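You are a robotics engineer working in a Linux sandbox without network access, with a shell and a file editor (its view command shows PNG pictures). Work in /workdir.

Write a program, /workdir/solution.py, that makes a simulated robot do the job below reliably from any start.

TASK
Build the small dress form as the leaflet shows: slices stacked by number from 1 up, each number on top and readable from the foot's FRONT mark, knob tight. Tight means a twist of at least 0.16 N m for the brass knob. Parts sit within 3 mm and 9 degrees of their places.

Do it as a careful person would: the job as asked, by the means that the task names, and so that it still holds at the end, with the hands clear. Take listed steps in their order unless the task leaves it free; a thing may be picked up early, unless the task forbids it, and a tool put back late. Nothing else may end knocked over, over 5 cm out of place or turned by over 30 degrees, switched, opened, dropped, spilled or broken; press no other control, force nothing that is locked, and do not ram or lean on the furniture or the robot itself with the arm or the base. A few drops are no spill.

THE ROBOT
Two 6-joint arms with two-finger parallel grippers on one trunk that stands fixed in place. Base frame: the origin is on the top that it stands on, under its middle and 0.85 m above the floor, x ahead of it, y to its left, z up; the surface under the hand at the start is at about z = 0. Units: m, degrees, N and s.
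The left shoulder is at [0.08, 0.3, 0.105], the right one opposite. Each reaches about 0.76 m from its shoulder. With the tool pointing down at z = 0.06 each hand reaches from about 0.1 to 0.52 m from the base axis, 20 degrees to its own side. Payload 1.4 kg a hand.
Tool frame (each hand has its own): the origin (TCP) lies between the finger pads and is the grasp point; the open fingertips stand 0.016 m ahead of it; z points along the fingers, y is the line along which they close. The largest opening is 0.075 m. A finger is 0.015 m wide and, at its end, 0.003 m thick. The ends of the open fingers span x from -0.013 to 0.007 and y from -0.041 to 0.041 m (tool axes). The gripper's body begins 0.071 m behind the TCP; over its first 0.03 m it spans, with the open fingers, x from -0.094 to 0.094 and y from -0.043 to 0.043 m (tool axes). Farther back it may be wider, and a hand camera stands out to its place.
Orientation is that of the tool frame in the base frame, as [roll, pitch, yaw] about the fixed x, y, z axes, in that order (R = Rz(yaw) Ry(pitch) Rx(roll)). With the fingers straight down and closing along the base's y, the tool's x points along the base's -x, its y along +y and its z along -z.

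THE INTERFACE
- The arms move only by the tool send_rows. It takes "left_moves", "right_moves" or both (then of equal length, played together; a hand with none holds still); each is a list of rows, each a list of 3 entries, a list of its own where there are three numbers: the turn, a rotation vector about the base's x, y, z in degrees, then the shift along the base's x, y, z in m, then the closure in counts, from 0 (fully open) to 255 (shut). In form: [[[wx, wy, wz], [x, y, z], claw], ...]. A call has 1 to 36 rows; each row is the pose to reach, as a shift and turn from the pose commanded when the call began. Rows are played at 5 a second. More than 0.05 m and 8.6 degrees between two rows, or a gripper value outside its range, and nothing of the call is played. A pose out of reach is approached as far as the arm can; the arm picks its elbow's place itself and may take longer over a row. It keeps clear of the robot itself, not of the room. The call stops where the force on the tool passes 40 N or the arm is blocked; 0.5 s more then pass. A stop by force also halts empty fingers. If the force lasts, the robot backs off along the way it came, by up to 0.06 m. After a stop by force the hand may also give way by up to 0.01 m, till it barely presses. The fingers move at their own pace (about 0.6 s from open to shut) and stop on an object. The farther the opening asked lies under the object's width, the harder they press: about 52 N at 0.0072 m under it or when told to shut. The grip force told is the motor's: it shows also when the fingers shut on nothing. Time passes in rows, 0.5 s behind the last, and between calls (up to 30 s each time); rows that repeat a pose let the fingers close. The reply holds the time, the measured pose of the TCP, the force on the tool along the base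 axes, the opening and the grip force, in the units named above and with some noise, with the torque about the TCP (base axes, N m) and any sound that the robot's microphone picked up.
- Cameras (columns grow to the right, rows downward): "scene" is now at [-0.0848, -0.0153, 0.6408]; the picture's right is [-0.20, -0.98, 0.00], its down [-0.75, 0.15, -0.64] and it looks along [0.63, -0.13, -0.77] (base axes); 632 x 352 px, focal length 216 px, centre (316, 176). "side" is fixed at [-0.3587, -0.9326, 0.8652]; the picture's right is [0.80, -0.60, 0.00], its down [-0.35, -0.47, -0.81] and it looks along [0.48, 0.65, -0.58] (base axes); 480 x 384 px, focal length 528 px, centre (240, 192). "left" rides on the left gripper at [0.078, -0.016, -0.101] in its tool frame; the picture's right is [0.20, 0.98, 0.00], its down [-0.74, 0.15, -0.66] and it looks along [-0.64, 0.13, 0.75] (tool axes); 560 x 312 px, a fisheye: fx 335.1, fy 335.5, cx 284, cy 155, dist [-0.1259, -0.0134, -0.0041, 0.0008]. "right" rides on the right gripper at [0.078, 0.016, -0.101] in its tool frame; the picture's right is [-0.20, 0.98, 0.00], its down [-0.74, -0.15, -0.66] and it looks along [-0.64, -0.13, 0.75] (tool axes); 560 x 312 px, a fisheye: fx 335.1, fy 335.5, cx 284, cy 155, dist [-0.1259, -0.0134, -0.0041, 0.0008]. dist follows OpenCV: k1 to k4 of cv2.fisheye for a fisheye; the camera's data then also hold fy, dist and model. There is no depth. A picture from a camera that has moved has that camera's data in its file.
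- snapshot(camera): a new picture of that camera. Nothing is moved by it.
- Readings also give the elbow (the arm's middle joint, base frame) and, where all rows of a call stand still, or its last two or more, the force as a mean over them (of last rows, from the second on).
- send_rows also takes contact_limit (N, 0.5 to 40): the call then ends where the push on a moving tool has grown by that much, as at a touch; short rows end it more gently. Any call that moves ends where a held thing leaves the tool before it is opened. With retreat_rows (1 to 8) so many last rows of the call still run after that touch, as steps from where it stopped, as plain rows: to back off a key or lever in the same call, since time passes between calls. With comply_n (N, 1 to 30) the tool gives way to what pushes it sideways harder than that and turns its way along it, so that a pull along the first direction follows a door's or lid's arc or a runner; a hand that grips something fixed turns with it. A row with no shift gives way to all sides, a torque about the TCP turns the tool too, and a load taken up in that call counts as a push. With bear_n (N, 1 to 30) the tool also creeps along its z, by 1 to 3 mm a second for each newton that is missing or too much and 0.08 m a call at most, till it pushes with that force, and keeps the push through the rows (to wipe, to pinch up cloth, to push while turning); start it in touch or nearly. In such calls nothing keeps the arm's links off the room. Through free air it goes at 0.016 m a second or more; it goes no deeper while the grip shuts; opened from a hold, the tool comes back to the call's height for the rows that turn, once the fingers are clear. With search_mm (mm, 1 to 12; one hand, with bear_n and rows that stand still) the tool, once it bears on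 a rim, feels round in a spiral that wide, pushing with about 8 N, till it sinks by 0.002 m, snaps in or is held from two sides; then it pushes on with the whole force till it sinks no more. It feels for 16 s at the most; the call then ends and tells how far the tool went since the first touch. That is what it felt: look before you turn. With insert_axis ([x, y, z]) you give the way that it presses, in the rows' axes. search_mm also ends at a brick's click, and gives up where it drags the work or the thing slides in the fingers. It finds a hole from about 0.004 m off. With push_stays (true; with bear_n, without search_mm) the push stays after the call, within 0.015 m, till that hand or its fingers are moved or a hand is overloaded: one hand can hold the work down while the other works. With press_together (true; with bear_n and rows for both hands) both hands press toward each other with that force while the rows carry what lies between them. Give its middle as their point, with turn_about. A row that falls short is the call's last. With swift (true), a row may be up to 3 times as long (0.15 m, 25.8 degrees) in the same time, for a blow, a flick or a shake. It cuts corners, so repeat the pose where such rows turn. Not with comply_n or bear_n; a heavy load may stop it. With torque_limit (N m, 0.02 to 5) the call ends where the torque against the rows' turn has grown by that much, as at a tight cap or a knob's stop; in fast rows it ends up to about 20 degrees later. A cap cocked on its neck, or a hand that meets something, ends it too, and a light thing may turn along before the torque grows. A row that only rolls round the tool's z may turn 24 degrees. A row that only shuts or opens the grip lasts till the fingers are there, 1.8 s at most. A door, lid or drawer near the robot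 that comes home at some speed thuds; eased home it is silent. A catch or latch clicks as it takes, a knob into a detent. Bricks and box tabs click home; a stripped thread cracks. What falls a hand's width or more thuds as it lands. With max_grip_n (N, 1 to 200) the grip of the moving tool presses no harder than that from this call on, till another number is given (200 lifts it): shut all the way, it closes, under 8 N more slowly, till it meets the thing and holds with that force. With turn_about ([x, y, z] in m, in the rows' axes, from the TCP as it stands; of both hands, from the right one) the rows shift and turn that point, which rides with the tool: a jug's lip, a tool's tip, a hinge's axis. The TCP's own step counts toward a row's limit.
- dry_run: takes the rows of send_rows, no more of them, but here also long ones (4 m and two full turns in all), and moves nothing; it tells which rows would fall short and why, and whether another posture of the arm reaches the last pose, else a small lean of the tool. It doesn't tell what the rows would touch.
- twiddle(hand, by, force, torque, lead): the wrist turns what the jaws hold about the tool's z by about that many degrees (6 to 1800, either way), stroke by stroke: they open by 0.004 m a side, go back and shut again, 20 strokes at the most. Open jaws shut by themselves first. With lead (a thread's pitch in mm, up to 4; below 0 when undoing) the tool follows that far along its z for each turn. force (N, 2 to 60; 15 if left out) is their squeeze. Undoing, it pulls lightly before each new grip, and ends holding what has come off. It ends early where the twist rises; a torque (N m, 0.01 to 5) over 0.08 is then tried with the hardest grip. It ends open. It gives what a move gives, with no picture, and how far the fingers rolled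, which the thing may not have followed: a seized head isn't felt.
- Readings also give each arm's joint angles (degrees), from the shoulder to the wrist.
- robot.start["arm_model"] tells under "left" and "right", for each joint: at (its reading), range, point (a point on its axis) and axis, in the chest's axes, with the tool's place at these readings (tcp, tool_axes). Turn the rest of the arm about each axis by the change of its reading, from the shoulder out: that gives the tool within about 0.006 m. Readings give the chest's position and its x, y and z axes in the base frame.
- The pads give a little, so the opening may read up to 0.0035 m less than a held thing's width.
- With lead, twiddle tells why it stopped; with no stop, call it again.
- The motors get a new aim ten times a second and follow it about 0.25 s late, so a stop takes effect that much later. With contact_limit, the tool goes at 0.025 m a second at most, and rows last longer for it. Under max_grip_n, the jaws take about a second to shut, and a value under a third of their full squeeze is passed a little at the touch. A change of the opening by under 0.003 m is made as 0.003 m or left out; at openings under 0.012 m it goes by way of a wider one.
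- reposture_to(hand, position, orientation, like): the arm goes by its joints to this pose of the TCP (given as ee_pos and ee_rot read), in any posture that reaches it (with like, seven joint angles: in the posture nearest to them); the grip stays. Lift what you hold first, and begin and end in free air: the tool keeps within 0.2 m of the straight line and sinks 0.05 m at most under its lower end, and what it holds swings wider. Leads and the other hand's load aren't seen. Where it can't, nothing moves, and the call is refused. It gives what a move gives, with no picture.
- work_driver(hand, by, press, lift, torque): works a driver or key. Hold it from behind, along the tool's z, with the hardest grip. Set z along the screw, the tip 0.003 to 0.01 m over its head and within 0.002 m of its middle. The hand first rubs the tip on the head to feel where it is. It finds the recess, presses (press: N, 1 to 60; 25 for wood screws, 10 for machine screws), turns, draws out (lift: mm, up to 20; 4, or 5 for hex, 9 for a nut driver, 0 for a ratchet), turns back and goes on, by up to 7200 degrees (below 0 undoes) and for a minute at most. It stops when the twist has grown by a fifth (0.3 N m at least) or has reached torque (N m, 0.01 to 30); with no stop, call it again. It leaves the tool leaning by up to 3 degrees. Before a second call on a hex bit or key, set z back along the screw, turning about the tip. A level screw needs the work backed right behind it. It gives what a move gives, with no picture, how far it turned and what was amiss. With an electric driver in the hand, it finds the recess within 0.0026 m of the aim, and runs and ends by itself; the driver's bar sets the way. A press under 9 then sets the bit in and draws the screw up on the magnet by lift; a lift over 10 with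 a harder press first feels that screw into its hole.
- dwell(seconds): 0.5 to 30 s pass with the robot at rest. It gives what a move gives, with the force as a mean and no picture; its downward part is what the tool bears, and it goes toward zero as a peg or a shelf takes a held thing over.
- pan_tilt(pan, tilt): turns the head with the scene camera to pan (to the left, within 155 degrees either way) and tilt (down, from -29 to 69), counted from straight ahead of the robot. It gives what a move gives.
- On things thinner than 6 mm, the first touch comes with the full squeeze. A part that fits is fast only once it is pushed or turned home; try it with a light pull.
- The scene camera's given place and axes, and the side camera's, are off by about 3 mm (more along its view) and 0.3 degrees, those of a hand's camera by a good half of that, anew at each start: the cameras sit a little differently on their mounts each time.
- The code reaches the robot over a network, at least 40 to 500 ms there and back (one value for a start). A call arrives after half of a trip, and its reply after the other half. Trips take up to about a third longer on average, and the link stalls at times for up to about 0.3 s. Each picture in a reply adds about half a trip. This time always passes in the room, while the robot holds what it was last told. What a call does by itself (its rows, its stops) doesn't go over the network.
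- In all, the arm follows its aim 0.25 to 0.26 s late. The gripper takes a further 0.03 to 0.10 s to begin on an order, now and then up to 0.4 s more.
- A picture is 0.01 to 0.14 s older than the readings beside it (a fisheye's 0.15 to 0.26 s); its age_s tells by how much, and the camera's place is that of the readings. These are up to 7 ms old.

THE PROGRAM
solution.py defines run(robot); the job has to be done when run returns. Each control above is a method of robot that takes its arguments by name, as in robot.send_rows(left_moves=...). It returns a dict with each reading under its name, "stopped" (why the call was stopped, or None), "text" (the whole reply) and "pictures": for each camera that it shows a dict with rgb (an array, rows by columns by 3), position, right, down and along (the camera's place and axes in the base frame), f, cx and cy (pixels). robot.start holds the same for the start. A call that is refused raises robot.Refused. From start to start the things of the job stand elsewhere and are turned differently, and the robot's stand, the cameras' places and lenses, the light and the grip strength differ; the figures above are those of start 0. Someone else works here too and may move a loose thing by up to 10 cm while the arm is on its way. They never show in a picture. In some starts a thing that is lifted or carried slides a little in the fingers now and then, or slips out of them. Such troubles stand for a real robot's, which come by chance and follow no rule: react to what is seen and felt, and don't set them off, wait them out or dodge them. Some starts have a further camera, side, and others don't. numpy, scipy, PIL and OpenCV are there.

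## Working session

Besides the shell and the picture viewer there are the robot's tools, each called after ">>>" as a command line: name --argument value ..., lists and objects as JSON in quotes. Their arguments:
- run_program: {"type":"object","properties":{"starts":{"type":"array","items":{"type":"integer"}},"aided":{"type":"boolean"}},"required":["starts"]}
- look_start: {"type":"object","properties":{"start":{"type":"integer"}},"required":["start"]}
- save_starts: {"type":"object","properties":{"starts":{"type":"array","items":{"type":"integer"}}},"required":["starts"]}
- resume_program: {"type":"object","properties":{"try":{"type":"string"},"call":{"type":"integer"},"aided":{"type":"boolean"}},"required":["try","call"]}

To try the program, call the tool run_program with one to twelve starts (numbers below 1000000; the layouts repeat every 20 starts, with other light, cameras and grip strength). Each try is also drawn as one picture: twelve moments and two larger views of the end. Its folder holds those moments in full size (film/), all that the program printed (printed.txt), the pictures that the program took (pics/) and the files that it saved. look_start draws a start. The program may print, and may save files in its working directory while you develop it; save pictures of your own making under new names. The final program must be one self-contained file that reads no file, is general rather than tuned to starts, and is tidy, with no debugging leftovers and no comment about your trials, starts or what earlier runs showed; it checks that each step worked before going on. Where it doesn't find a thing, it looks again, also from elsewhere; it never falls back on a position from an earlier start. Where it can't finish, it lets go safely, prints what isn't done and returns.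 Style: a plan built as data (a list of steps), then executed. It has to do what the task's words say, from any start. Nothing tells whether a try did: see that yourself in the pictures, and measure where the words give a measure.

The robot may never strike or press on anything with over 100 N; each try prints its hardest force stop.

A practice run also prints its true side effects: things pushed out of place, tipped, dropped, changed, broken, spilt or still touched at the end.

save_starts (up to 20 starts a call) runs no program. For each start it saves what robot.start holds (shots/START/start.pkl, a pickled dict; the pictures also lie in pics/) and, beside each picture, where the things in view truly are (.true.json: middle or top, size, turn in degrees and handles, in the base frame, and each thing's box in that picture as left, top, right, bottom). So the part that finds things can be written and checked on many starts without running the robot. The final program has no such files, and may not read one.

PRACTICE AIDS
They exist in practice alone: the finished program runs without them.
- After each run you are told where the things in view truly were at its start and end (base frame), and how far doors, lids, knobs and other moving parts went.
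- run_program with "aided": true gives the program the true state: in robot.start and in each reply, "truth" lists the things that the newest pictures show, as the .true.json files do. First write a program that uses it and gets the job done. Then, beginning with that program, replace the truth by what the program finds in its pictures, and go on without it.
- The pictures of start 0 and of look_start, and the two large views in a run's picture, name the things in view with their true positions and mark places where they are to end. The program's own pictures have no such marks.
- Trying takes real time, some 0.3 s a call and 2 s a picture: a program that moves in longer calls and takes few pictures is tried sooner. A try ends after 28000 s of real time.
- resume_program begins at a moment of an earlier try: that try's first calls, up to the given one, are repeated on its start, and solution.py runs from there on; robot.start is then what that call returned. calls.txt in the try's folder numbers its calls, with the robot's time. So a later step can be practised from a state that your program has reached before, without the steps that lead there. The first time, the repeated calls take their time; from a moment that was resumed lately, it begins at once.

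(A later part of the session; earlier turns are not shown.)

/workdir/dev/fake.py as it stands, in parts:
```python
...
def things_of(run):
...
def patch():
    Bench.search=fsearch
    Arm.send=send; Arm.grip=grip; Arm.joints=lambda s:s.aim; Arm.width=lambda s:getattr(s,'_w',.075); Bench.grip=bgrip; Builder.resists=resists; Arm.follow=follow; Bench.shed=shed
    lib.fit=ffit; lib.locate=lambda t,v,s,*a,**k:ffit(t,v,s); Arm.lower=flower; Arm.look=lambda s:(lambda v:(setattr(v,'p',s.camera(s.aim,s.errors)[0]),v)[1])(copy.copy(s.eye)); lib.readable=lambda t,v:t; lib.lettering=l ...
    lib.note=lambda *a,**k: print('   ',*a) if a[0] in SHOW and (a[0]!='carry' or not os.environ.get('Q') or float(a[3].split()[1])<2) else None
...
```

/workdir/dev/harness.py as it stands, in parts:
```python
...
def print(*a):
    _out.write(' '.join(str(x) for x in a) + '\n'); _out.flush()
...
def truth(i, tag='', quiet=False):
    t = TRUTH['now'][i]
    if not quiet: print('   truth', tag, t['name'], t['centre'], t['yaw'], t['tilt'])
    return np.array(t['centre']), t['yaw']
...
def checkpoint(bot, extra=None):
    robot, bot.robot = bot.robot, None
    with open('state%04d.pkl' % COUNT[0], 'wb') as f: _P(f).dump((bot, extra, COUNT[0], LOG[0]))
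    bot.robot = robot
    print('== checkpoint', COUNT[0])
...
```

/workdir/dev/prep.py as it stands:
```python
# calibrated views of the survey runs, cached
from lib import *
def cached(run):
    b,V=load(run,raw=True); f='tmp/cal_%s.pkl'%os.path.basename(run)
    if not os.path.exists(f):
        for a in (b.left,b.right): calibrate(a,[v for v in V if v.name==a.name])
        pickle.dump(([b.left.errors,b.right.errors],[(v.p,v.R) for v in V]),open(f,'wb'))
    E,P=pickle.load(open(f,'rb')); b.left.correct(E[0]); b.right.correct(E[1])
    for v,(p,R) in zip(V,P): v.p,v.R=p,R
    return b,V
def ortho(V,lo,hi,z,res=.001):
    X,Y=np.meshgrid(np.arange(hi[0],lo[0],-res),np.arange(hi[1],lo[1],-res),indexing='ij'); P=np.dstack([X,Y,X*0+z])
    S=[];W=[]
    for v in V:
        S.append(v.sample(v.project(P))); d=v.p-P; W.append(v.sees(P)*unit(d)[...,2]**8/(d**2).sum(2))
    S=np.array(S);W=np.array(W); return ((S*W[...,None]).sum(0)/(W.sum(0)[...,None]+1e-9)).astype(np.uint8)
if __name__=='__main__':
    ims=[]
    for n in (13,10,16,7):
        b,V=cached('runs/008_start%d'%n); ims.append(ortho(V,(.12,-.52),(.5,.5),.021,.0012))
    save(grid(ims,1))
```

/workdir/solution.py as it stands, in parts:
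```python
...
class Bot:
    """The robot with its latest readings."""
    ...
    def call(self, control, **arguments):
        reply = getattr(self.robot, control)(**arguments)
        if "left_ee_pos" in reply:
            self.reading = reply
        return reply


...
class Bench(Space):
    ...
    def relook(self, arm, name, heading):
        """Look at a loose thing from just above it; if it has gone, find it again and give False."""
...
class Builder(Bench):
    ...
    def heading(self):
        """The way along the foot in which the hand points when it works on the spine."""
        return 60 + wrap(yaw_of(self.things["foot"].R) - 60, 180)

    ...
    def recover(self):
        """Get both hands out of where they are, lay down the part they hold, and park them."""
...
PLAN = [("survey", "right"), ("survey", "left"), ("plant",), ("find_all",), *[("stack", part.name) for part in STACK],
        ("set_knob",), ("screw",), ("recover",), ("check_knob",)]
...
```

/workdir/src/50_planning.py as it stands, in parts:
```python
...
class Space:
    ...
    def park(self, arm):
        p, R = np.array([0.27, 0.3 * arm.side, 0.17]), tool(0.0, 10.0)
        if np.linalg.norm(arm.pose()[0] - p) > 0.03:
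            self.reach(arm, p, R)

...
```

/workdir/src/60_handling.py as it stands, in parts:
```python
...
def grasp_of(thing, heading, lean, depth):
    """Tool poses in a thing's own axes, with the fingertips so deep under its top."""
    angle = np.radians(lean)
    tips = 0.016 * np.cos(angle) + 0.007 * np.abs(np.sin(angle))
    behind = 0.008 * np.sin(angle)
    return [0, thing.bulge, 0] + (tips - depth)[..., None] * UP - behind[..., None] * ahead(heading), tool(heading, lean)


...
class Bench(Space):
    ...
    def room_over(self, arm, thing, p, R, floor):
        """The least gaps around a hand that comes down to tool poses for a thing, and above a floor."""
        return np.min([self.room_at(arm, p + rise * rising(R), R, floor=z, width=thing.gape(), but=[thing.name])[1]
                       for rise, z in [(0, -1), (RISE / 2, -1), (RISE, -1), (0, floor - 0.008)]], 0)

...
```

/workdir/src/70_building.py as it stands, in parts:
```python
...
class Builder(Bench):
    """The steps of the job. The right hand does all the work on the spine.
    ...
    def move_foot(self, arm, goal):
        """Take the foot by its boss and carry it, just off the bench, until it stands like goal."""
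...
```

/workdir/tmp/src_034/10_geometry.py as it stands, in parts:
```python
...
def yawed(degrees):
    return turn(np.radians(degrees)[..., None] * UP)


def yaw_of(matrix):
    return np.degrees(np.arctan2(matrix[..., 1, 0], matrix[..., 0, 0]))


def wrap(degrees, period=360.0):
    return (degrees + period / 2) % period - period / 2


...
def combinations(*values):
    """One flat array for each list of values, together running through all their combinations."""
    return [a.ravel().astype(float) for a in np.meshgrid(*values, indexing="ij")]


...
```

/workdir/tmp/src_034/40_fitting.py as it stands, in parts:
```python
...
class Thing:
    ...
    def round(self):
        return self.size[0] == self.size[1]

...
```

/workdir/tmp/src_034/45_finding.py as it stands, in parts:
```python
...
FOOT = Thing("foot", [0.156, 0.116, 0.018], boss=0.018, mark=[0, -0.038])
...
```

```bash
cd /workdir; cat dev/fake.py dev/build.sh dev/harness.py dev/e17.py dev/final.py; nproc
```

```text
# kinematic dry run of the plan on surveyed layouts
import prep, lib, time, traceback
from prep import *
def things_of(run):
    f='tmp/things_%s.pkl'%run
    b,V=cached('runs/'+run)
    if not os.path.exists(f):
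        F=recognise([v for v in V if v.name=='left'],*SIDES['left']); F.update(recognise([v for v in V if v.name=='right'],*SIDES['right']))
        pickle.dump({k:(t.p,t.R) for k,t in F.items()},open(f,'wb'))
    D=pickle.load(open(f,'rb')); T={t.name:t.at(*D[t.name]) for t in [FOOT,KNOB]+STACK if t.name in D}
    tr=V[-1].truth[1]; T['spine']=SPINE.at(np.r_[tr['centre'][:2],.261],yawed(tr['yaw'])); T['block']=BLOCK.at(np.r_[tr['centre'][:2],.048],yawed(tr['yaw']+90.))
    if 'column' not in T:
        R=turn(np.radians([0,26,0]))@yawed(25.); T['column']=STACK[0].at(V[-1].truth[2]['centre']+.015*R[:,2],R)
    return b,T
ROWS=[0]; LOW=[1]
def send(self,commands,**k): self.command=commands[-1]; ROWS[0]+=len(commands)+4; return True
def grip(self,width,rows=3,**k):
    ROWS[0]+=7; self._w=width if width else self._want-.001; return self._w
def ffit(thing,views,spread,reaches=()):
    t=thing.changed(np.zeros(6)); t.support=.9; return t
_g=Bench.grip
def bgrip(self,arm,t): arm._want=t.size[1]; _g(self,arm,t)
def flower(s,pose,levels,lag):
    l=0 if levels[0]==-.004 else levels[-1]+(.01 if lag>.01 else .002); s.move(*pose(l)); return l
N=[0]
_res=Builder.resists
def resists(s,*a): s.hand._want=.029; N[0]+=1; return _res(s,*a)
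_follow=Arm.follow
def follow(s,aims,settle=False,**k):
    if k and N[0]>=28: _follow(s,aims[:5]); s.bot.reading['stopped']='torque'; raise Trouble('x')
    _follow(s,aims,settle)
FLIP=set(os.environ.get('FLIP','').split(','))
def lettering(t,v):
    return 0. if t.name in FLIP else .1
_shed=Bench.shed
def shed(s,arm,lean):
    t=arm.held; t0=time.time(); _shed(s,arm,lean); FLIP.discard(t.name); print('   shed took',time.time()-t0)
    if t.name!='spine': s.things[t.name]=lib.PARTS[t.name].at(s.lost[t.name]+.02*UP,yawed(33.))
def fsearch(s,n):
    t=s.things[n]; s.things[n]=lib.PARTS[n].at(t.p,t.R)
def patch():
    Bench.search=fsearch
    Arm.send=send; Arm.grip=grip; Arm.joints=lambda s:s.aim; Arm.width=lambda s:getattr(s,'_w',.075); Bench.grip=bgrip; Builder.resists=resists; Arm.follow=follow; Bench.shed=shed
    lib.fit=ffit; lib.locate=lambda t,v,s,*a,**k:ffit(t,v,s); Arm.lower=flower; Arm.look=lambda s:(lambda v:(setattr(v,'p',s.camera(s.aim,s.errors)[0]),v)[1])(copy.copy(s.eye)); lib.readable=lambda t,v:t; lib.lettering=lettering
    lib.note=lambda *a,**k: print('   ',*a) if a[0] in SHOW and (a[0]!='carry' or not os.environ.get('Q') or float(a[3].split()[1])<2) else None
SHOW=('strokes','lay flat',"pull out","stand up",'carry','stuck','steady','shed')
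if __name__=='__main__':
    L=[(run,)+things_of(run) for run in sys.argv[1:]]; patch()
    for run,b,T0,off in [(run,b,T,off) for run,b,T in L for off in os.environ.get('FOOT','0,0,0').split()]:
        b=copy.deepcopy(b); T=copy.deepcopy(T0); dx,dy,dw=map(float,off.split(',')); T['foot']=T['foot'].at(T['foot'].p+[dx/1e3,dy/1e3,0],yawed(dw)@T['foot'].R); print('foot',off,T['foot'].p*1e3)
        B=Builder(b); B.things=T; B.unknown=[]; t=time.time(); ROWS[0]=0; N[0]=0; print(run); FLIP.update(os.environ.get('FLIP','').split(','))
        try:
            for step in PLAN[2:]: getattr(B,step[0])(*step[1:])
        except Exception: print(step,traceback.format_exc()[-420:])
        print('  cpu',time.time()-t,'sim',ROWS[0]/5)
#!/bin/sh
# build.sh [run call]
cd /workdir
{ cat src/*.py dev/harness.py; if [ -n "$1" ]; then echo "RESUME = ('$1', $2)"; else echo "RESUME = None"; fi; cat dev/${3:-e17}.py; } > solution.py
python -m pyflakes solution.py 2>/dev/null; python -c "import ast;ast.parse(open('solution.py').read())"


# ---- development harness (not part of the final program)
import pickle, time, traceback, os
np.set_printoptions(precision=2, suppress=True, linewidth=220)
_out = open('out.txt', 'w'); LOG = []; TRUTH = {}; COUNT = [0]
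_print = print
def print(*a):
    _out.write(' '.join(str(x) for x in a) + '\n'); _out.flush()
_call = Bot.call
def _logged(self, control, **kw):
    r = _call(self, control, **kw); COUNT[0] += 1
    if 'truth' in r: TRUTH['now'] = r['truth']
    if r.get('stopped'): print('   !! stop', COUNT[0], r['stopped'])
    for k in r:
        if k not in TRUTH['keys'] and k not in ('taken', 'truth', 'stops so far') and 'joints allow' not in k and 'mean force' not in k: print('   !! note', COUNT[0], k, ':', str(r[k])[:200])
    LOG.append(('call', COUNT[0], control, {k: v for k, v in r.items() if k not in ('pictures', 'text')}))
    if control == 'snapshot' and kw['camera'] in ('scene', 'side'):
        LOG.append(('fixed', COUNT[0], kw['camera'], {k: v for k, v in r['pictures'][kw['camera']].items() if k != 'rgb'}))
    return r
Bot.call = _logged
_look = Arm.look
def _looked(self, *a, **k):
    v = _look(self, *a, **k)
    LOG.append(('view', COUNT[0], self.name, dict(links=v.joints, width=self.width(), errors=self.errors.copy())))
    return v
Arm.look = _looked
def state(arm, tag=''):
    r = arm.bot.reading; p, R = arm.pose(); pa, Ra = arm.true.forward(arm.aim)
    print(tag, '#%d' % COUNT[0], 't', r['time'], arm.name, 'at', p * 1e3, 'err', (p - pa) * 1e3, np.degrees(rotvec(R @ Ra.T)), 'F', r[arm.name + '_force'], r[arm.name + '_moment'], 'w', r[arm.name + '_gripper_width'], r[arm.name + '_grasp_force'])
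def truth(i, tag='', quiet=False):
    t = TRUTH['now'][i]
    if not quiet: print('   truth', tag, t['name'], t['centre'], t['yaw'], t['tilt'])
    return np.array(t['centre']), t['yaw']
class _P(pickle.Pickler):
    def persistent_id(self, o):
        if isinstance(o, type) and globals().get(o.__name__) is o and o.__module__ == __name__: return o.__name__
class _U(pickle.Unpickler):
    def persistent_load(self, n): return globals()[n]
_follow = Arm.follow
def _followed(self, aims, settle=False, **k):
    _follow(self, aims, settle, **k)
    if settle: LOG.append(('settle', COUNT[0], self.name, dict(aim=self.aim, command=self.command, motors=self.motors(), joints=self.joints(), load=self.load)))
Arm.follow = _followed
def checkpoint(bot, extra=None):
    robot, bot.robot = bot.robot, None
    with open('state%04d.pkl' % COUNT[0], 'wb') as f: _P(f).dump((bot, extra, COUNT[0], LOG[0]))
    bot.robot = robot
    print('== checkpoint', COUNT[0])
def restore(robot, run, call):
    bot, extra, COUNT[0], LOG[0] = _U(open('/workdir/runs/%s/state%04d.pkl' % (run, call), 'rb')).load()
    TRUTH['keys'] = set(LOG[0][1])
    bot.robot = robot
    return bot, extra
def guarded(f):
    def run(robot):
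        TRUTH['now'] = robot.start.get('truth'); TRUTH['keys'] = set(robot.start)
        LOG.append(('start', {k: v for k, v in robot.start.items()}))
        try: f(robot)
        except Exception: print(traceback.format_exc())
        finally: pickle.dump(LOG, open('log.pkl', 'wb'))
    return run
CAL = {13: ([0,-0.22,0.31,3.5,-0.72,-4.53,-0.96,1.18,0.02,0.12,-0.21,0.01,17.8,-1.46,-6.51,0.1,-1.09], [0.01,0.5,-0.36,0.38,0.87,-0.13,-1.05,-0.33,-1.19,-0.04,-0.19,0.01,2.06,2.73,-2.28,0.1,-1.1]),
       10: ([0.01,0.37,-0.65,-1.56,1.43,0.68,1.78,-1.34,-3.52,0.11,-0.22,0.04,-7.27,-3.44,-2.74,0.1,-1.1], [0.01,0.36,-0.17,0.19,2.02,0.81,0.35,2.07,-4.16,0.04,-0.19,-0.07,1.99,5.3,-2.24,0.1,-1.1])}
def calibrated(robot):
    b = Bot(robot); n = 13 if robot.start['truth'][0]['yaw'] == -84 else 10
    for a, e in zip((b.left, b.right), CAL[n]): a.correct(np.array(e, float))
    return b
NAMES = ['foot', 'spine', 'column', 'hem'] + ['slice %d' % i for i in range(1, 13)]
def note(*a, thing=None, held=None):
    print('#%d' % COUNT[0], *a)
    t = thing if thing is not None else held
    if t is not None: LOG.append(('fit', COUNT[0], a[0], dict(name=t.name, p=t.p, R=t.R, held=held is not None, bare=getattr(t, 'bare', 0), parts=[(x.name, x.p, x.R) for x in getattr(t, 'parts', ())])))
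def steps(b, B, first):
    for i, step in list(enumerate(PLAN))[first:]:
        for attempt in range(3):
            print('STEP', i, step, b.reading['time'])
            try:
                getattr(B, step[0])(*step[1:]); break
            except Trouble as trouble:
                print('TROUBLE #%d' % COUNT[0], trouble); b.call('snapshot', camera='scene'); checkpoint(b, (B, i)); B.recover()
        else:
            return print('GAVE UP')
        checkpoint(b, (B, i + 1))
    print('DONE', b.reading['time'])
@guarded
def run(robot):
    if RESUME:
        b, (B, i) = restore(robot, *RESUME)
    else:
        b = Bot(robot); B = Builder(b); i = 0
    steps(b, B, i)
# builds the final program: the sources without their logging lines
import ast, glob, re, builtins, sys
text = ''.join(open(f).read() for f in sorted(glob.glob('/workdir/src/*.py')))
text = ''.join(l for l in text.splitlines(True) if not re.match(r'\s*note\(', l))
text = re.sub(r'\n{4,}', '\n\n\n', text)
text = re.sub(r'([^\n])\n\n?(# -{20,})', r'\1\n\n\n\2', text)
tree = ast.parse(text)
assert 'note(' not in text
stored, loaded = set(dir(builtins)), []
for n in ast.walk(tree):
    if isinstance(n, ast.Name): (loaded.append if isinstance(n.ctx, ast.Load) else stored.add)(n.id)
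    elif isinstance(n, (ast.FunctionDef, ast.ClassDef)): stored.add(n.name)
    elif isinstance(n, ast.arg): stored.add(n.arg)
    elif isinstance(n, ast.alias): stored.add(n.asname or n.name)
    elif isinstance(n, ast.ExceptHandler) and n.name: stored.add(n.name)
print('undefined', set(loaded) - stored)
attrs = {n.attr for n in ast.walk(tree) if isinstance(n, ast.Attribute) and isinstance(n.ctx, ast.Load)} | {n.value for n in ast.walk(tree) if isinstance(n, ast.Constant) and isinstance(n.value, str)}
print('unused', {n for n in stored - set(dir(builtins)) if n not in loaded and n not in attrs and not n.startswith('_')})
for f in ast.walk(tree):
    if isinstance(f, ast.FunctionDef):
        names = [n for n in ast.walk(f) if isinstance(n, ast.Name)]
        idle = ({n.id for n in names if isinstance(n.ctx, ast.Store)} | {a.arg for a in f.args.args}) - {n.id for n in names if isinstance(n.ctx, ast.Load)} - {'_', 'self'}
        if idle: print('idle in', f.name, idle)
print(len(text.splitlines()), 'lines; longest', max(map(len, text.splitlines())))
open(sys.argv[1] if len(sys.argv) > 1 else '/workdir/solution.py', 'w').write(text)
2
```

```bash
cd /workdir; cat src/20_arm.py
```

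```text
# ---------------------------------------------------------------- the arms

JOINTS = [0, 1, 3, 4, 5, 6]
FRICTION = np.array([0.48, 1.05, 1.05, 1.15, 1.0, 0.85])      # degrees that a joint trails its aim
PLAY = np.array([0.17, 0.057, 0.017, 0.02, 0.11, 0.074])      # degrees that a link trails its motor
SAG = np.array([0.0, 0.05, 0.08, 0.15, 0.45, 0.0])            # degrees per N m of weight
DROOP = np.array([0.0, 0.16, 0.27, 0.0, 0.0, 0.0])            # degrees that a motor rests off its aim
STIFFNESS = np.radians([80.0, 80.0, 80.0, 10.0, 10.0, 10.0])  # N m per degree
ROCKING = np.array([1, -1, 1, -1, 1, 1]) * FRICTION
OPEN = 0.075
LINK = 0.048

# What calibration finds: joint offsets (degrees), the camera's shift (mm) and turn (degrees) on its
# mount, and the arm's shift (mm) and tilt (degrees) on the trunk; usual values and their spread.
ERROR_MEAN = np.r_[np.zeros(15), 0.1, -1.1]
ERROR_SPREAD = np.array([0.4] + [2.0] * 5 + [1.5] * 3 + [0.2] * 3 + [20.0] * 3 + [0.2] * 2)

# Balls (x, y, z, radius) that cover the hand, in tool axes; a finger's y counts from its pad.
FINGER = np.array([[1, 2, 10, 6], [-5, 2, 9, 6], [-1, 4, -3, 8], [-14, 4, -3, 8], [-4, 7, -19, 11], [-25, 7, -20, 11],
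                   [-7, 11, -38, 14], [-38, 10, -40, 14], [-10, 14, -58, 17], [-42, 14, -58, 17], [-75, 14, -60, 16]]) * 1e-3
PALM = np.array([[-15, -22, -82, 23], [-15, 22, -82, 23], [-72, -22, -84, 23], [-72, 22, -84, 23],
                 [-82, -31, -83, 13], [-82, 31, -83, 13],
                 [-44, 0, -110, 34], [-44, 0, -145, 34], [-44, 0, -180, 34],
                 [15, 8, -120, 14], [50, 13, -117, 14], [88, 18, -112, 18]]) * 1e-3

# Corners of what the hand hides from its own camera.
FINGER_HULL = np.array([[6, 0, 16], [6, 3, 16], [-7, 0, 16], [-7, 3, 16], [7, 0, -60], [7, 29, -52], [7, 29, -62],
                        [-55, 0, -43], [-60, 24, -48], [-80, 0, -60], [-90, 24, -60]]) * 1e-3
PALM_HULL = np.array([[x, y, z] for x in (8, -90) for y in (-50, 50) for z in (-66, -95)]) * 1e-3


class Trouble(Exception):
    """A step did not work."""


class Chain:
    """Kinematics of six joints, given by their axes at the angles zero."""

    def __init__(self, zero, points, axes, tcp, tool_axes):
        self.zero, self.points, self.axes, self.tcp, self.tool_axes = zero, points, axes, tcp, tool_axes

    def corrected(self, errors):
        tilt = turn(np.radians([errors[15], errors[16], 0]))
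        shift = self.points[0] - tilt @ self.points[0] + errors[12:15] * 1e-3
        return Chain(self.zero - errors[:6], self.points @ tilt.T + shift, self.axes @ tilt.T,
                     tilt @ self.tcp + shift, tilt @ self.tool_axes)

    def frames(self, q):
        """Tool pose, joint axes and points on them, for one set of joint angles or many."""
        angles, k = np.radians(q - self.zero)[..., None, None], skew(self.axes)
        steps = np.eye(3) + np.sin(angles) * k + (1 - np.cos(angles)) * (k @ k)
        R, t, axes, points = np.eye(3), np.zeros(np.shape(q)[:-1] + (3,)), [], []
        for i, (axis, point) in enumerate(zip(self.axes, self.points)):
            points.append(R @ point + t)
            R = R @ steps[..., i, :, :]
            axes.append(R @ axis)
            t = points[-1] - R @ point
        return R @ self.tcp + t, R @ self.tool_axes, np.stack(axes, -2), np.stack(points, -2)

    def forward(self, q):
        return self.frames(q)[:2]

    def azimuth(self, p):
        return np.degrees(np.arctan2(p[..., 1] - self.points[0, 1], p[..., 0] - self.points[0, 0]))

    def solve(self, p, R, q=None):
        """Joint angles of one or many tool poses; not a number where there are none."""
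        if q is None:
            q = np.zeros(p.shape[:-1] + (6,)) + [0, 5, 90, 55, 90, 0]
            q[..., 0] = self.azimuth(p - 0.17 * R[..., 2]) * np.sign(self.axes[0, 2])
            q[..., 5] = yaw_of(R @ self.forward(q)[1].swapaxes(-1, -2)) * np.sign(self.axes[5, 2])
        for _ in range(16):
            at, turned, axes, points = self.frames(q)
            error = np.concatenate([p - at, 0.2 * rotvec(R @ turned.swapaxes(-1, -2))], -1)
            solved = np.abs(error).max(-1, keepdims=True) < 2e-6
            if solved.all():
                break
            rates = np.concatenate([np.cross(axes, at[..., None, :] - points), 0.2 * axes], -1)
            step = np.linalg.solve(rates @ rates.swapaxes(-1, -2) + 1e-6 * np.eye(6), rates @ error[..., None])[..., 0]
            q = q + np.degrees(step / np.maximum(1, np.abs(step).max(-1, keepdims=True) / 0.45))
        return np.where(solved, q, np.nan)


class Arm:
    """One arm: its calibration, and moves given as true poses of the tool."""

    trim = np.zeros(6)      # degrees added to the joints' aims, by which they fell short nearby

    def __init__(self, bot, name):
        self.bot, self.name = bot, name
        model, chest = bot.reading["arm_model"][name], np.array(bot.reading["chest position"])
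        self.model = Chain(np.array(model["at"])[JOINTS], np.array(model["point"])[JOINTS] + chest,
                           unit(np.array(model["axis"])[JOINTS]), np.array(model["tcp"]) + chest,
                           Rotation.from_matrix(np.array(model["tool_axes"]).T).as_matrix())
        self.limits = np.array(model["range"])[JOINTS]
        self.range = self.limits[:, 0] + [5, 5, 5, 5, 25, 5], self.limits[:, 1] - [5, 5, 5, 5, 25, 5]
        self.side = np.sign(self.model.points[0, 1])
        p, R = self.read_pose()
        camera = View(bot.reading["pictures"][name])
        self.mount = R.T @ (camera.p - p), R.T @ camera.R
        self.claw, self.load = 0, 0.0
        self.held = self.origin = self.way_out = None
        self.rest()
        self.anchor = self.aim, p
        self.correct(ERROR_MEAN)
        self.eye = self.placed(camera, self.aim, OPEN)

    def rest(self):
        """Take the place where the arm stands as the one commanded."""
        self.command = self.motors()
        self.aim = self.joints()

    def correct(self, errors):
        self.errors, self.true = errors, self.model.corrected(errors)

    def room(self, q):
        """Degrees left to the nearest joint limit, or until the hand folds onto the arm's base."""
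        unfolded = np.maximum(195 - q[..., 2] - q[..., 3], 137 - q[..., 4])
        return np.nan_to_num(np.minimum(np.minimum(q - self.limits[:, 0], self.limits[:, 1] - q).min(-1), unfolded), nan=-90)

    def hand_balls(self, width):
        """Balls that cover the hand and what it holds, in tool axes."""
        finger = FINGER + [0, width / 2, 0, 0]
        hand = np.vstack([finger, finger * [1, -1, 1, 1], PALM * [1, -self.side, 1, 1]])
        return hand if self.held is None else np.vstack([hand, self.held.balls()])

    def balls(self, qs, width):
        """Middles and radii of balls that cover the hand, what it holds and the arm, at many joint angles."""
        (p, R, axes, points), hand = self.true.frames(qs), self.hand_balls(width)
        links = np.concatenate([[points[:, 4] + 0.025 * self.side * axes[:, 4]], np.linspace(points[:, 2], points[:, 3], 6),
                                [0.8 * points[:, 2] + 0.2 * points[:, 1]]]).swapaxes(0, 1)
        return (np.concatenate([p[:, None] + hand[:, :3] @ R.swapaxes(1, 2), links], 1),
                np.r_[hand[:, 3], np.full(links.shape[1], LINK)])

    def weight(self, q):
        """Torque of the arm's own weight about each joint."""
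        p, R, axes, points = self.model.frames(q)
        masses = [(1, 1.3, (points[1] + points[2]) / 2), (2, 0.9, (points[2] + points[3]) / 2),
                  (3, 0.45, points[4]), (5, 0.9, p - R @ [0.044, 0, 0.1])]
        return sum((np.arange(6) <= joint) * (axes * np.cross(centre - points, -9.81 * mass * UP)).sum(1)
                   for joint, mass, centre in masses)

    def effort(self, q, force, at=(0, 0, 0)):
        """Degrees to add to the joints' aims so that a point of the tool exerts a force."""
        p, R, axes, points = self.true.frames(q)
        return np.cross(axes, p + R @ at - points) @ force / STIFFNESS

    def read_pose(self):
        reading = self.bot.reading
        return (np.array(reading[self.name + "_ee_pos"]),
                Rotation.from_euler("xyz", reading[self.name + "_ee_rot"], degrees=True).as_matrix())

    def motors(self):
        rough = np.array(self.bot.reading[self.name + "_joint angles"])[JOINTS]
        fine = self.model.solve(*self.read_pose(), rough)
        return fine if np.abs(fine - rough).max() < 0.6 else rough

    def joints(self):
        """Joint angles behind the gears."""
        q = self.motors()
        return q + SAG * self.weight(q) - PLAY * np.clip((self.command - q) / FRICTION, -1, 1)

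    def pose(self):
        return self.true.forward(self.joints())

    def hold(self, thing):
        """Take a thing, placed in the base frame, as riding with the tool from now on."""
        p, R = self.pose()
        self.held = thing.moved(-R.T @ p, R.T)
        return self.held

    def holding(self, p, R):
        """The tool's pose that gives the held thing a pose."""
        axes = R @ self.held.R.T
        return p - axes @ self.held.p, axes

    def carried(self):
        """The held thing, placed in the base frame."""
        return self.held.moved(*self.pose())

    def width(self):
        return self.bot.reading[self.name + "_gripper_width"]

    def camera(self, q, errors):
        p, R = self.model.corrected(errors).forward(q)
        return p + R @ (self.mount[0] + errors[6:9] * 1e-3), R @ turn(np.radians(errors[9:12])) @ self.mount[1]

    def rows(self, a, b):
        """Motor angles from a to b in steps that one row can make."""
        (p0, R0), (p1, R1) = self.model.forward(a), self.model.forward(b)
        if np.linalg.norm(p1 - p0) < 0.048 and np.degrees(np.linalg.norm(rotvec(R1 @ R0.T))) < 8.4:
            return [b]
        return self.rows(a, (a + b) / 2) + self.rows((a + b) / 2, b)

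    def send(self, commands, **options):
        """Play motor angles as rows; False if the robot stopped short."""
        commands = np.clip(commands, self.limits[:, 0] + 0.3, self.limits[:, 1] - 0.3)
        rows = [q for a, b in zip([self.command, *commands], commands) for q in self.rows(a, b)]
        for batch in np.array_split(rows, (len(rows) + 35) // 36):
            p0, R0 = self.model.forward(self.command)
            moves = [[np.degrees(rotvec(R @ R0.T)).tolist(), (p - p0).tolist(), self.claw]
                     for p, R in map(self.model.forward, batch)]
            reply = self.bot.call("send_rows", **{self.name + "_moves": moves}, **options)
            self.command = batch[-1]
            if reply["stopped"] or any("out of reach" in key for key in reply):
                for arm in self.bot.arms:
                    arm.rest()
                return False
        return True

    def play(self, aims, extras, **options):
        """Run through joint aims, each with an extra in degrees, bearing the load in the hand."""
        commands = [q - DROOP - SAG * self.weight(q) + self.effort(q, self.load * UP) + self.trim + extra
                    for q, extra in zip(aims, extras)]
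        if not self.send(commands, **options):
            raise Trouble("the %s arm was stopped" % self.name)
        self.aim = aims[-1]

    def line(self, p, R, step, start=None):
        """Joint aims along a straight line of the tool, step metres a row."""
        q = self.aim if start is None else start
        p0, R0 = self.true.forward(q)
        spin = rotvec(R @ R0.T)
        count = int(max(np.linalg.norm(p - p0) / step, np.linalg.norm(spin) * 0.22 / step)) + 1
        aims = []
        for share in np.arange(1, count + 1) / count:
            q = self.true.solve(p0 + (p - p0) * share, turn(spin * share) @ R0, q)
            if self.room(q) < 0:
                raise Trouble("the %s hand cannot reach" % self.name)
            aims.append(q)
        return aims

    def follow(self, aims, settle=False, **options):
        """Run through aims, leading each joint by its friction; settle rocks the friction out at the end."""
        lead, extras, last = np.zeros(6), [], self.aim
        for q in aims:
            lead = np.clip(lead + (q - last) * 6, -FRICTION, FRICTION)
            extras.append(lead)
            last = q
        settling = rocking([*np.linspace(1.3, 0.55, 18), 0]) if settle else []
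        extras += [0.85 * lead, 0.7 * lead] + settling
        self.play(list(aims) + [last] * (len(extras) - len(aims)), extras, **options)
        for _ in range(2):
            if settle and 0.0014 < self.gap() < 0.008:
                note("   trim", (self.pose()[0] - self.true.forward(last)[0]) * 1e3)
                self.trim = self.trim + 0.8 * (last - self.joints())
                self.play([last] * len(settling), settling)

    def gap(self):
        """How far the tool is from where it should be."""
        return np.linalg.norm(self.pose()[0] - self.true.forward(self.aim)[0])

    def move(self, p, R, step=0.03, settle=False):
        self.follow(self.line(p, R, step), settle)

    def bear(self, aims, force=(0, 0, 0), at=(0, 0, 0), linger=3):
        """Run through aims, rocking the joints, while a point of the tool exerts a force."""
        aims = list(aims) + [aims[-1]] * (linger + 1)
        extras = rocking([1.0] * (len(aims) - 1) + [0])
        self.play(aims, [self.effort(q, force, at) + extra for q, extra in zip(aims, extras)])

    def lower(self, pose, levels, lag):
        """Lower the hand through levels until it lags so far behind; gives the level that it got to."""
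        for level in levels:
            p, R = pose(level)
            self.bear(self.line(p, R, max(np.linalg.norm(p - self.pose()[0]) / 8, 0.001)))
            behind = (self.pose()[0] - p)[2]
            note("   lower %.1f behind %.1f" % (level * 1e3, behind * 1e3), (self.pose()[0] - p)[:2] * 1e3)
            if behind > lag:
                break
        return level + behind

    def grip(self, width, rows=3, **options):
        """Open or shut the fingers where the hand is."""
        self.claw = int(round(255 * (1 - min(width, OPEN) / OPEN)))
        self.send([self.command] * rows, **options)
        return self.width()

    def look(self):
        view = View(self.bot.call("snapshot", camera=self.name)["pictures"][self.name])
        return self.placed(view, self.joints(), self.width())

    def placed(self, view, q, width):
        """A view of this hand's camera with its calibrated place and the fingers masked."""
        view.joints, (view.p, view.R) = q, self.camera(q, self.errors)
        p, R = self.true.forward(q)
        finger = FINGER_HULL + [0, width / 2, 0]
        for corners in (finger, finger * [1, -1, 1], PALM_HULL):
            view.hide(p + corners @ R.T)
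        return view

    def mask(self, view):
        """Mask the nearer finger in a view of another camera."""
        p, R = self.pose()
        view.hide(p + (FINGER_HULL + [0, self.width() / 2, 0]) * [1, np.sign((view.p - p) @ R[:, 1]), 1] @ R.T)


def rocking(sizes):
    """Extras that rock every joint to and fro by so many times its friction."""
    return [(-1) ** (i // 2) * size * ROCKING for i, size in enumerate(sizes)]


class Bot:
    """The robot with its latest readings."""

    def __init__(self, robot):
        self.robot, self.reading = robot, robot.start
        self.arms = self.left, self.right = Arm(self, "left"), Arm(self, "right")

    def call(self, control, **arguments):
        reply = getattr(self.robot, control)(**arguments)
        if "left_ee_pos" in reply:
            self.reading = reply
        return reply
```

```bash
cd /workdir; sed -i 's/ROWS\[0\]+=7; self._w=width if width else self._want-.001; return self._w/ROWS[0]+=7; self._w=width if width else getattr(self,"_want",.041)-.001; return self._w/' dev/fake.py
python - <<'E'
s=open('dev/fake.py').read()
if '_mf' not in s:
    s=s.replace("def patch():\n","_mf=Builder.move_foot\ndef move_foot(s,arm,goal): arm._want=.041; _mf(s,arm,goal)\ndef patch():\n    Builder.move_foot=move_foot\n")
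    s=s.replace("SHOW=('strokes',","SHOW=('move foot','strokes',")
    open('dev/fake.py','w').write(s)
E
(Q=1 FOOT="70,-5,28" timeout 500 python dev/fake.py 031_start408 > tmp/fk1.txt 2>&1 &) ; Q=1 FOOT="0,0,0" timeout 500 python dev/fake.py 031_start408 > tmp/fk2.txt 2>&1; sleep 5; cat tmp/fk1.txt tmp/fk2.txt
```

```text
foot 70,-5,28 [340.32 -26.68  37.44]
031_start408
    move foot right [-62.32  -1.32  -1.44] heading 29 to -1 gap -13.1
    strokes 0.0 -80.0
    steady [-0.74  2.68  5.29  6.74  5.29  3.68  0.3 ]
  cpu 127.69019269943237 sim 2630.4
foot 0,0,0 [270.32 -21.68  37.44]
031_start408
    strokes 0.0 -80.0
    steady [-0.74  2.68  5.29  6.74  5.29  3.68  0.3 ]
  cpu 161.04144525527954 sim 2601.2
```

```bash
cd /workdir; cat runs/034_start532/printed.txt; cat runs/034_start523/printed.txt; ls runs/034_start532; head -5 runs/034_start532/calls.txt; tail -3 runs/034_start532/calls.txt; ls -la --time-style=full-iso runs | tail -25
```

```text
plant: the right hand cannot reach
plant: the right hand cannot reach
plant: the right hand cannot reach
plant: the right hand cannot reach
plant: the right hand cannot reach
plant: the right hand cannot reach
plant: the right hand cannot reach
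plant: the right hand cannot reach
Not done: plant, find_all, stack column, stack hem, stack slice 1, stack slice 2, stack slice 3, stack slice 4, stack slice 5, stack slice 6, stack slice 7, stack slice 8, stack slice 9, stack slice 10, stack slice 11, stack slice 12, stack slice 13, stack neck, stack cap, set_knob, screw, recover, check_knob
stack cap: the knob was not found
stack cap: the fingers did not get around the knob
stack cap: the fingers did not get around the knob
stack cap: the knob was not found
stack cap: the knob was not found
stack cap: the knob was not found
stack cap: the knob was not found
stack cap: the knob was not found
Not done: stack cap, set_knob, screw, recover, check_knob
calls.txt
film
film.png
pics
printed.txt
solution.py
1 3.2 s send_rows
2 4.6 s send_rows
3 8.3 s send_rows
4 8.6 s snapshot
5 11.9 s send_rows
151 323.0 s send_rows
152 324.4 s send_rows
153 327.9 s send_rows
drwxr-xr-x   4 agent agent 4096 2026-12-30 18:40:28.693059473 +0000 031_start419
drwxr-xr-x   4 agent agent 4096 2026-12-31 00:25:54.797816995 +0000 032_start501
drwxr-xr-x   4 agent agent 4096 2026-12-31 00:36:50.657840966 +0000 032_start503
drwxr-xr-x   4 agent agent 4096 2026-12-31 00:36:48.681840894 +0000 032_start507
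drwxr-xr-x   4 agent agent 4096 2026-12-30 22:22:50.125547091 +0000 032_start516
drwxr-xr-x   4 agent agent 4096 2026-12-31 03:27:38.746215526 +0000 033_start504
drwxr-xr-x   4 agent agent 4096 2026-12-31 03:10:45.078178477 +0000 033_start506
drwxr-xr-x   4 agent agent 4096 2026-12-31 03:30:21.930221490 +0000 033_start508
drwxr-xr-x   4 agent agent 4096 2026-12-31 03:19:25.750197507 +0000 033_start509
drwxr-xr-x   4 agent agent 4096 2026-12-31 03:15:11.958188231 +0000 033_start510
drwxr-xr-x   4 agent agent 4096 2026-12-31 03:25:43.126211300 +0000 033_start511
drwxr-xr-x   4 agent agent 4096 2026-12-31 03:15:15.894188375 +0000 033_start513
drwxr-xr-x   4 agent agent 4096 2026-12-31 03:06:14.794168598 +0000 033_start514
drwxr-xr-x   4 agent agent 4096 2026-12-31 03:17:51.170194050 +0000 033_start515
drwxr-xr-x   4 agent agent 4096 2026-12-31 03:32:09.650225427 +0000 033_start517
drwxr-xr-x   4 agent agent 4096 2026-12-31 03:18:19.222195076 +0000 033_start518
drwxr-xr-x   4 agent agent 4096 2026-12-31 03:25:33.722210956 +0000 033_start536
drwxr-xr-x   4 agent agent 4096 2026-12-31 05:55:28.174539696 +0000 034_start520
drwxr-xr-x   4 agent agent 4096 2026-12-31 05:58:48.422547015 +0000 034_start521
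drwxr-xr-x   4 agent agent 4096 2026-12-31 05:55:39.722540118 +0000 034_start522
drwxr-xr-x   4 agent agent 4096 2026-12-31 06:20:40.738594979 +0000 034_start523
drwxr-xr-x   4 agent agent 4096 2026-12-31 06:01:01.034551862 +0000 034_start525
drwxr-xr-x   4 agent agent 4096 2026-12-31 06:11:07.566574030 +0000 034_start527
drwxr-xr-x   4 agent agent 4096 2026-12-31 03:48:24.578261060 +0000 034_start532
drwxr-xr-x   4 agent agent 4096 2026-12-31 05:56:37.022542212 +0000 034_start539
```

```bash
cd /workdir; sed -n 1,140p src/40_fitting.py
```

```text
# ---------------------------------------------------------------- shapes, and fitting them to edges

HOLE = 0.0125
STUD = 0.0145
QUARTERS = yawed(np.arange(4) * 90.0)

# How far a fit may shift (m) and turn (radians) a thing about the base's axes.
UPRIGHT = [0.01, 0.01, 0.004, 0, 0, 0.2]
ANY_WAY = [0.01, 0.01, 0.01, 0.15, 0.15, 0.2]


def rim(length, width, centre, eye):
    """Points on a level ellipse, its directions there, and how far the wall under them faces the eye."""
    angle = np.linspace(0, 2 * np.pi, 40, endpoint=False)
    points = np.c_[length * np.cos(angle), width * np.sin(angle), 0 * angle] / 2 + centre
    along = unit(np.c_[-length * np.sin(angle), width * np.cos(angle), 0 * angle])
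    return points, along, (np.cross(along, UP) * unit(eye - points)).sum(1)


def flanks(points, facing, depths):
    """The two upright edges under a rim at which its wall turns away from the eye."""
    turning = np.flatnonzero((facing > 0) != np.roll(facing > 0, 1))
    turning -= np.abs(facing[turning - 1]) < np.abs(facing[turning])
    lines = (points[turning, None] - np.array(depths)[:, None] * UP).reshape(-1, 3)
    return lines, np.tile(UP, (len(lines), 1)), np.full(len(lines), facing.max() > 0.5)


class Thing:
    """An oval or round disc with a square hole. p is the middle of the hole's top, x the long axis.

    The disc's own middle lies bulge along y from the hole and its top boss under the hole's; mark is
    where its lettering is.
    """

    face_down = False

    def __init__(self, name, size, bulge=0.0, boss=0.0, mark=None, weight=0.2):
        self.name, self.size, self.bulge, self.boss, self.mark = name, np.array(size), bulge, boss, mark
        self.weight = weight
        self.p, self.R = np.zeros(3), np.eye(3)

    def at(self, p, R):
        other = copy.copy(self)
        other.p, other.R = p, R
        return other

    def moved(self, p, R):
        """A copy turned by R and then shifted by p."""
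        return self.at(p + R @ self.p, R @ self.R)

    def changed(self, step):
        return self.at(self.p + step[:3], turn(step[3:]) @ self.R)

    def middle(self):
        return self.p + self.R @ [0, self.bulge, -self.boss - self.size[2] / 2]

    def bottom(self):
        return self.p - self.R[:, 2] * (self.boss + self.size[2])

    def round(self):
        return self.size[0] == self.size[1]

    def period(self):
        """The least turn about its axis after which the thing is the same again."""
        return 90.0 if self.round() else 360.0 if self.mark else 180.0

    def tilt(self):
        return np.degrees(np.arccos(min(self.R[2, 2], 1)))

    def tall(self):
        return self.size[2] > 0.015

    def fallen(self):
        return self.tilt() > 50

    def gape(self):
        """How wide the fingers open around the thing."""
        return min(self.size[1] + 0.018 + self.size[2] * np.sin(np.radians(self.tilt())) / 2, OPEN)

    def ways_to_grasp(self):
        """The headings, leans and depths, in its own axes, at which the fingers may take the thing."""
        return (np.arange(0, 360, 10 if self.round() else 180),
                np.outer([1, -1], [48, 60, 72, 90, 110, 125, 140]) if self.fallen() else [0, 15, 25, 33, 42, -15, -28],
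                [0.016, 0.011, 0.007] if self.tall() else [self.size[2] - 0.002])

    def upright_at(self, lean):
        """The lean at which a hand stands the thing upright, if it took it at a lean in the thing's axes."""
        return wrap(lean, 180)      # either end of a ring may be up

    def walls(self):
        return [Wall(self, quarter) for quarter in QUARTERS]

    def balls(self):
        """Balls (x, y, z, radius) in a row that cover the thing."""
        length, width = self.size[:2]
        row = np.linspace(-1, 1, 3)[:, None] * self.R[:, 0] * (length - width) / 2
        return np.c_[self.middle() + row, np.full(3, width / 2)]

    def posts(self):
        """Upright cylinders (x, y, radius, top) that cover the thing."""
        balls, tilt = self.balls(), np.radians(self.tilt())
        return np.c_[balls[:, [0, 1, 3]], balls[:, 2] + balls[:, 3] * np.sin(tilt) + self.size[2] / 2 * np.cos(tilt)]

    def edges(self, eye):
        """Groups of points on edges, the edges' directions and which of them show, in the thing's axes."""
        points, along, facing = rim(*self.size[:2], [0, self.bulge, -self.boss], eye)
        return Hole.edges(self, eye) + [(points, along, (facing > 0.15) | (unit(eye)[2] > 0.06)),
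                                        (points - self.size[2] * UP, along, (facing > 0.15) | (unit(eye)[2] < -0.2)),
                                        flanks(points, facing, np.arange(0.002, self.size[2] - 0.001, 0.001))]

    def outline(self, eye):
        points, ways, shown = map(np.concatenate, zip(*self.edges((eye - self.p) @ self.R)))
        return self.p + points @ self.R.T, ways @ self.R.T, shown


class Hole(Thing):
    """The mouth of a square hole alone."""

    def edges(self, eye):
        side = np.c_[np.full(4, 0.5), np.linspace(-0.3, 0.3, 4), np.zeros(4)] * HOLE
        return [(side @ quarter.T, np.tile(quarter[:, 1], (4, 1)), np.full(4, unit(eye)[2] > 0.2 and not self.fallen()))
                for quarter in QUARTERS]


class Wall(Thing):
    """What lies between a part's hole and its rim on one side, for a pinch with the corner of one fingertip in the hole."""

    def __init__(self, part, quarter):
        outer = np.abs(quarter[:, 1]) @ part.size / 2 + quarter[1, 1] * part.bulge
        super().__init__(part.name, [HOLE, outer - HOLE / 2, part.size[2]], outer / 2 + HOLE / 4)
        self.p, self.R, self.whole = part.p, part.R @ quarter, part.at(np.zeros(3), quarter.T)

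    def balls(self):
        return self.whole.moved(self.p, self.R).balls()

    def gape(self):
        return self.size[1] + 0.009
```

```bash
cd /workdir; cat > dev/f6.py <<'E'
import fake, lib
from fake import *
b,T=things_of('031_start408'); patch()
T['foot']=T['foot'].at(T['foot'].p+[.07,-.005,0],yawed(28.)@T['foot'].R)
B=Builder(b); B.things=T; B.unknown=[]; arm=b.right
print({k:np.round(t.p*1e3) for k,t in T.items()})
B.park(b.left)
foot=T['foot']; swing = wrap(WORK_YAW - yaw_of(foot.R), 180); goal=foot.at(WORK_PLACE, yawed(yaw_of(foot.R) + swing))
H,L,D=combinations(np.arange(0, 360, 10), [15, 0, 30], [0.014])
at, axes = grasp_of(foot, H,L,D)
ends = [(end.p + at @ end.R.T, end.R @ axes) for end in (foot, goal)]
g=[B.room_over(arm, foot, p, R, 0) for p, R in ends]
for h,l,a,c in zip(H,L,*g):
    if min(a,c)>-.05: print(h,l,round(a*1e3,1),round(c*1e3,1))
print(FOOT.size,FOOT.boss,FOOT.bulge)
E
python dev/f6.py 2>&1 | tail -70
```

```text
{'foot': array([340., -27.,  37.]), 'knob': array([ 386., -340.,   32.]), 'column': array([ 375., -198.,   39.]), 'hem': array([ 303., -347.,   19.]), 'slice 1': array([304., 288.,  20.]), 'slice 2': array([ 218., -415.,   23.]), 'slice 3': array([386., 381.,  20.]), 'slice 4': array([222., 186.,  19.]), 'slice 5': array([ 220., -318.,   23.]), 'slice 6': array([222., 275.,  20.]), 'slice 7': array([306., 388.,  20.]), 'slice 8': array([308., 185.,  20.]), 'slice 9': array([ 225., -225.,   23.]), 'slice 10': array([391., 189.,  20.]), 'slice 11': array([ 303., -234.,   22.]), 'slice 12': array([221., 373.,  20.]), 'slice 13': array([387., 284.,  20.]), 'neck': array([ 303., -434.,   30.]), 'cap': array([ 388., -289.,   18.]), 'spine': array([274., -19., 261.]), 'block': array([274., -19.,  48.])}
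30.0 15.0 -2.7 -40.2
30.0 0.0 18.2 -15.2
40.0 15.0 -1.6 -39.8
40.0 0.0 9.2 -16.3
40.0 30.0 -43.6 -32.3
50.0 15.0 -0.9 -39.0
50.0 0.0 0.7 -16.8
50.0 30.0 -43.6 -31.3
60.0 15.0 -8.3 -38.3
60.0 0.0 -6.2 -16.7
60.0 30.0 -32.7 -30.0
70.0 15.0 -7.0 -38.1
70.0 0.0 -8.9 -15.9
70.0 30.0 -24.3 -28.4
80.0 15.0 -2.6 -37.1
80.0 0.0 -5.3 -14.6
80.0 30.0 -15.0 -26.7
90.0 15.0 -2.8 -35.4
90.0 0.0 2.1 -13.1
90.0 30.0 -5.3 -25.0
100.0 15.0 -2.6 -33.8
100.0 0.0 -0.2 -15.3
100.0 30.0 -4.1 -23.3
110.0 15.0 -2.3 -33.5
110.0 0.0 -5.5 -21.4
110.0 30.0 -13.0 -32.9
120.0 15.0 -4.7 -34.0
120.0 0.0 -10.1 -27.0
120.0 30.0 -17.2 -43.3
130.0 15.0 -10.9 -34.5
130.0 0.0 -13.4 -31.2
140.0 15.0 -11.8 -35.0
140.0 0.0 -15.9 -33.4
150.0 15.0 -6.7 -35.5
150.0 0.0 -22.1 -33.6
150.0 30.0 -11.8 -40.8
160.0 15.0 -12.9 -35.9
160.0 0.0 -27.8 -33.2
160.0 30.0 -7.7 -30.6
170.0 15.0 -16.8 -37.1
170.0 0.0 -31.9 -31.1
170.0 30.0 -16.9 -20.4
180.0 15.0 -11.5 -38.9
180.0 0.0 -33.4 -26.7
180.0 30.0 -17.7 -13.9
190.0 15.0 -17.4 -40.5
190.0 0.0 -32.9 -22.6
190.0 30.0 -8.8 -13.5
200.0 15.0 -16.1 -41.7
200.0 0.0 -31.3 -22.8
210.0 15.0 -17.0 -41.7
210.0 0.0 -27.6 -22.7
220.0 0.0 -31.3 -22.2
[0.16 0.12 0.02] 0.018 0.0
```

```bash
cd /workdir; cat > dev/e32.py <<'E'
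NAMES = ['foot', 'spine', 'column', 'hem'] + ['slice %d' % i for i in range(1, 13)]
def note(*a, thing=None, held=None):
    print('#%d' % COUNT[0], *a)
MOVED = [0]
_mf = Builder.move_foot
def _moved(self, arm, goal):
    MOVED[0] += 1
    try: truth(0, 'before')
    except Exception: pass
    _mf(self, arm, goal)
    self.bot.call('snapshot', camera='scene')
    try: truth(0, 'after')
    except Exception: pass
Builder.move_foot = _moved
def do(b, B, step):
    for attempt in range(3):
        print('STEP', step, b.reading['time'])
        try:
            return getattr(B, step[0])(*step[1:])
        except Trouble as trouble:
            print('TROUBLE #%d' % COUNT[0], trouble); b.call('snapshot', camera='scene'); B.recover()
    raise RuntimeError('gave up')
@guarded
def trial(robot):
    b = Bot(robot); B = Builder(b)
    do(b, B, PLAN[0]); do(b, B, PLAN[1]); checkpoint(b, (B, 2))
    do(b, B, ('draw_spine',)); checkpoint(b, (B, 2))
    if not MOVED[0]:
        B.relook(b.left, 'foot', B.heading() - 45)
        foot = B.things['foot']
        B.move_foot(b.left, foot.at(foot.p + [0.04, 0.03, 0], yawed(-25.0) @ foot.R))
    do(b, B, ('plant',)); checkpoint(b, (B, 3))
    do(b, B, PLAN[3]); do(b, B, PLAN[4])
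    print('DONE', b.reading['time'])
def run(robot):
    trial(robot)
    raise RuntimeError('partial test only')
E
sh dev/build.sh "" "" e32; tail -5 solution.py
```

```text
    do(b, B, PLAN[3]); do(b, B, PLAN[4])
    print('DONE', b.reading['time'])
def run(robot):
    trial(robot)
    raise RuntimeError('partial test only')
```

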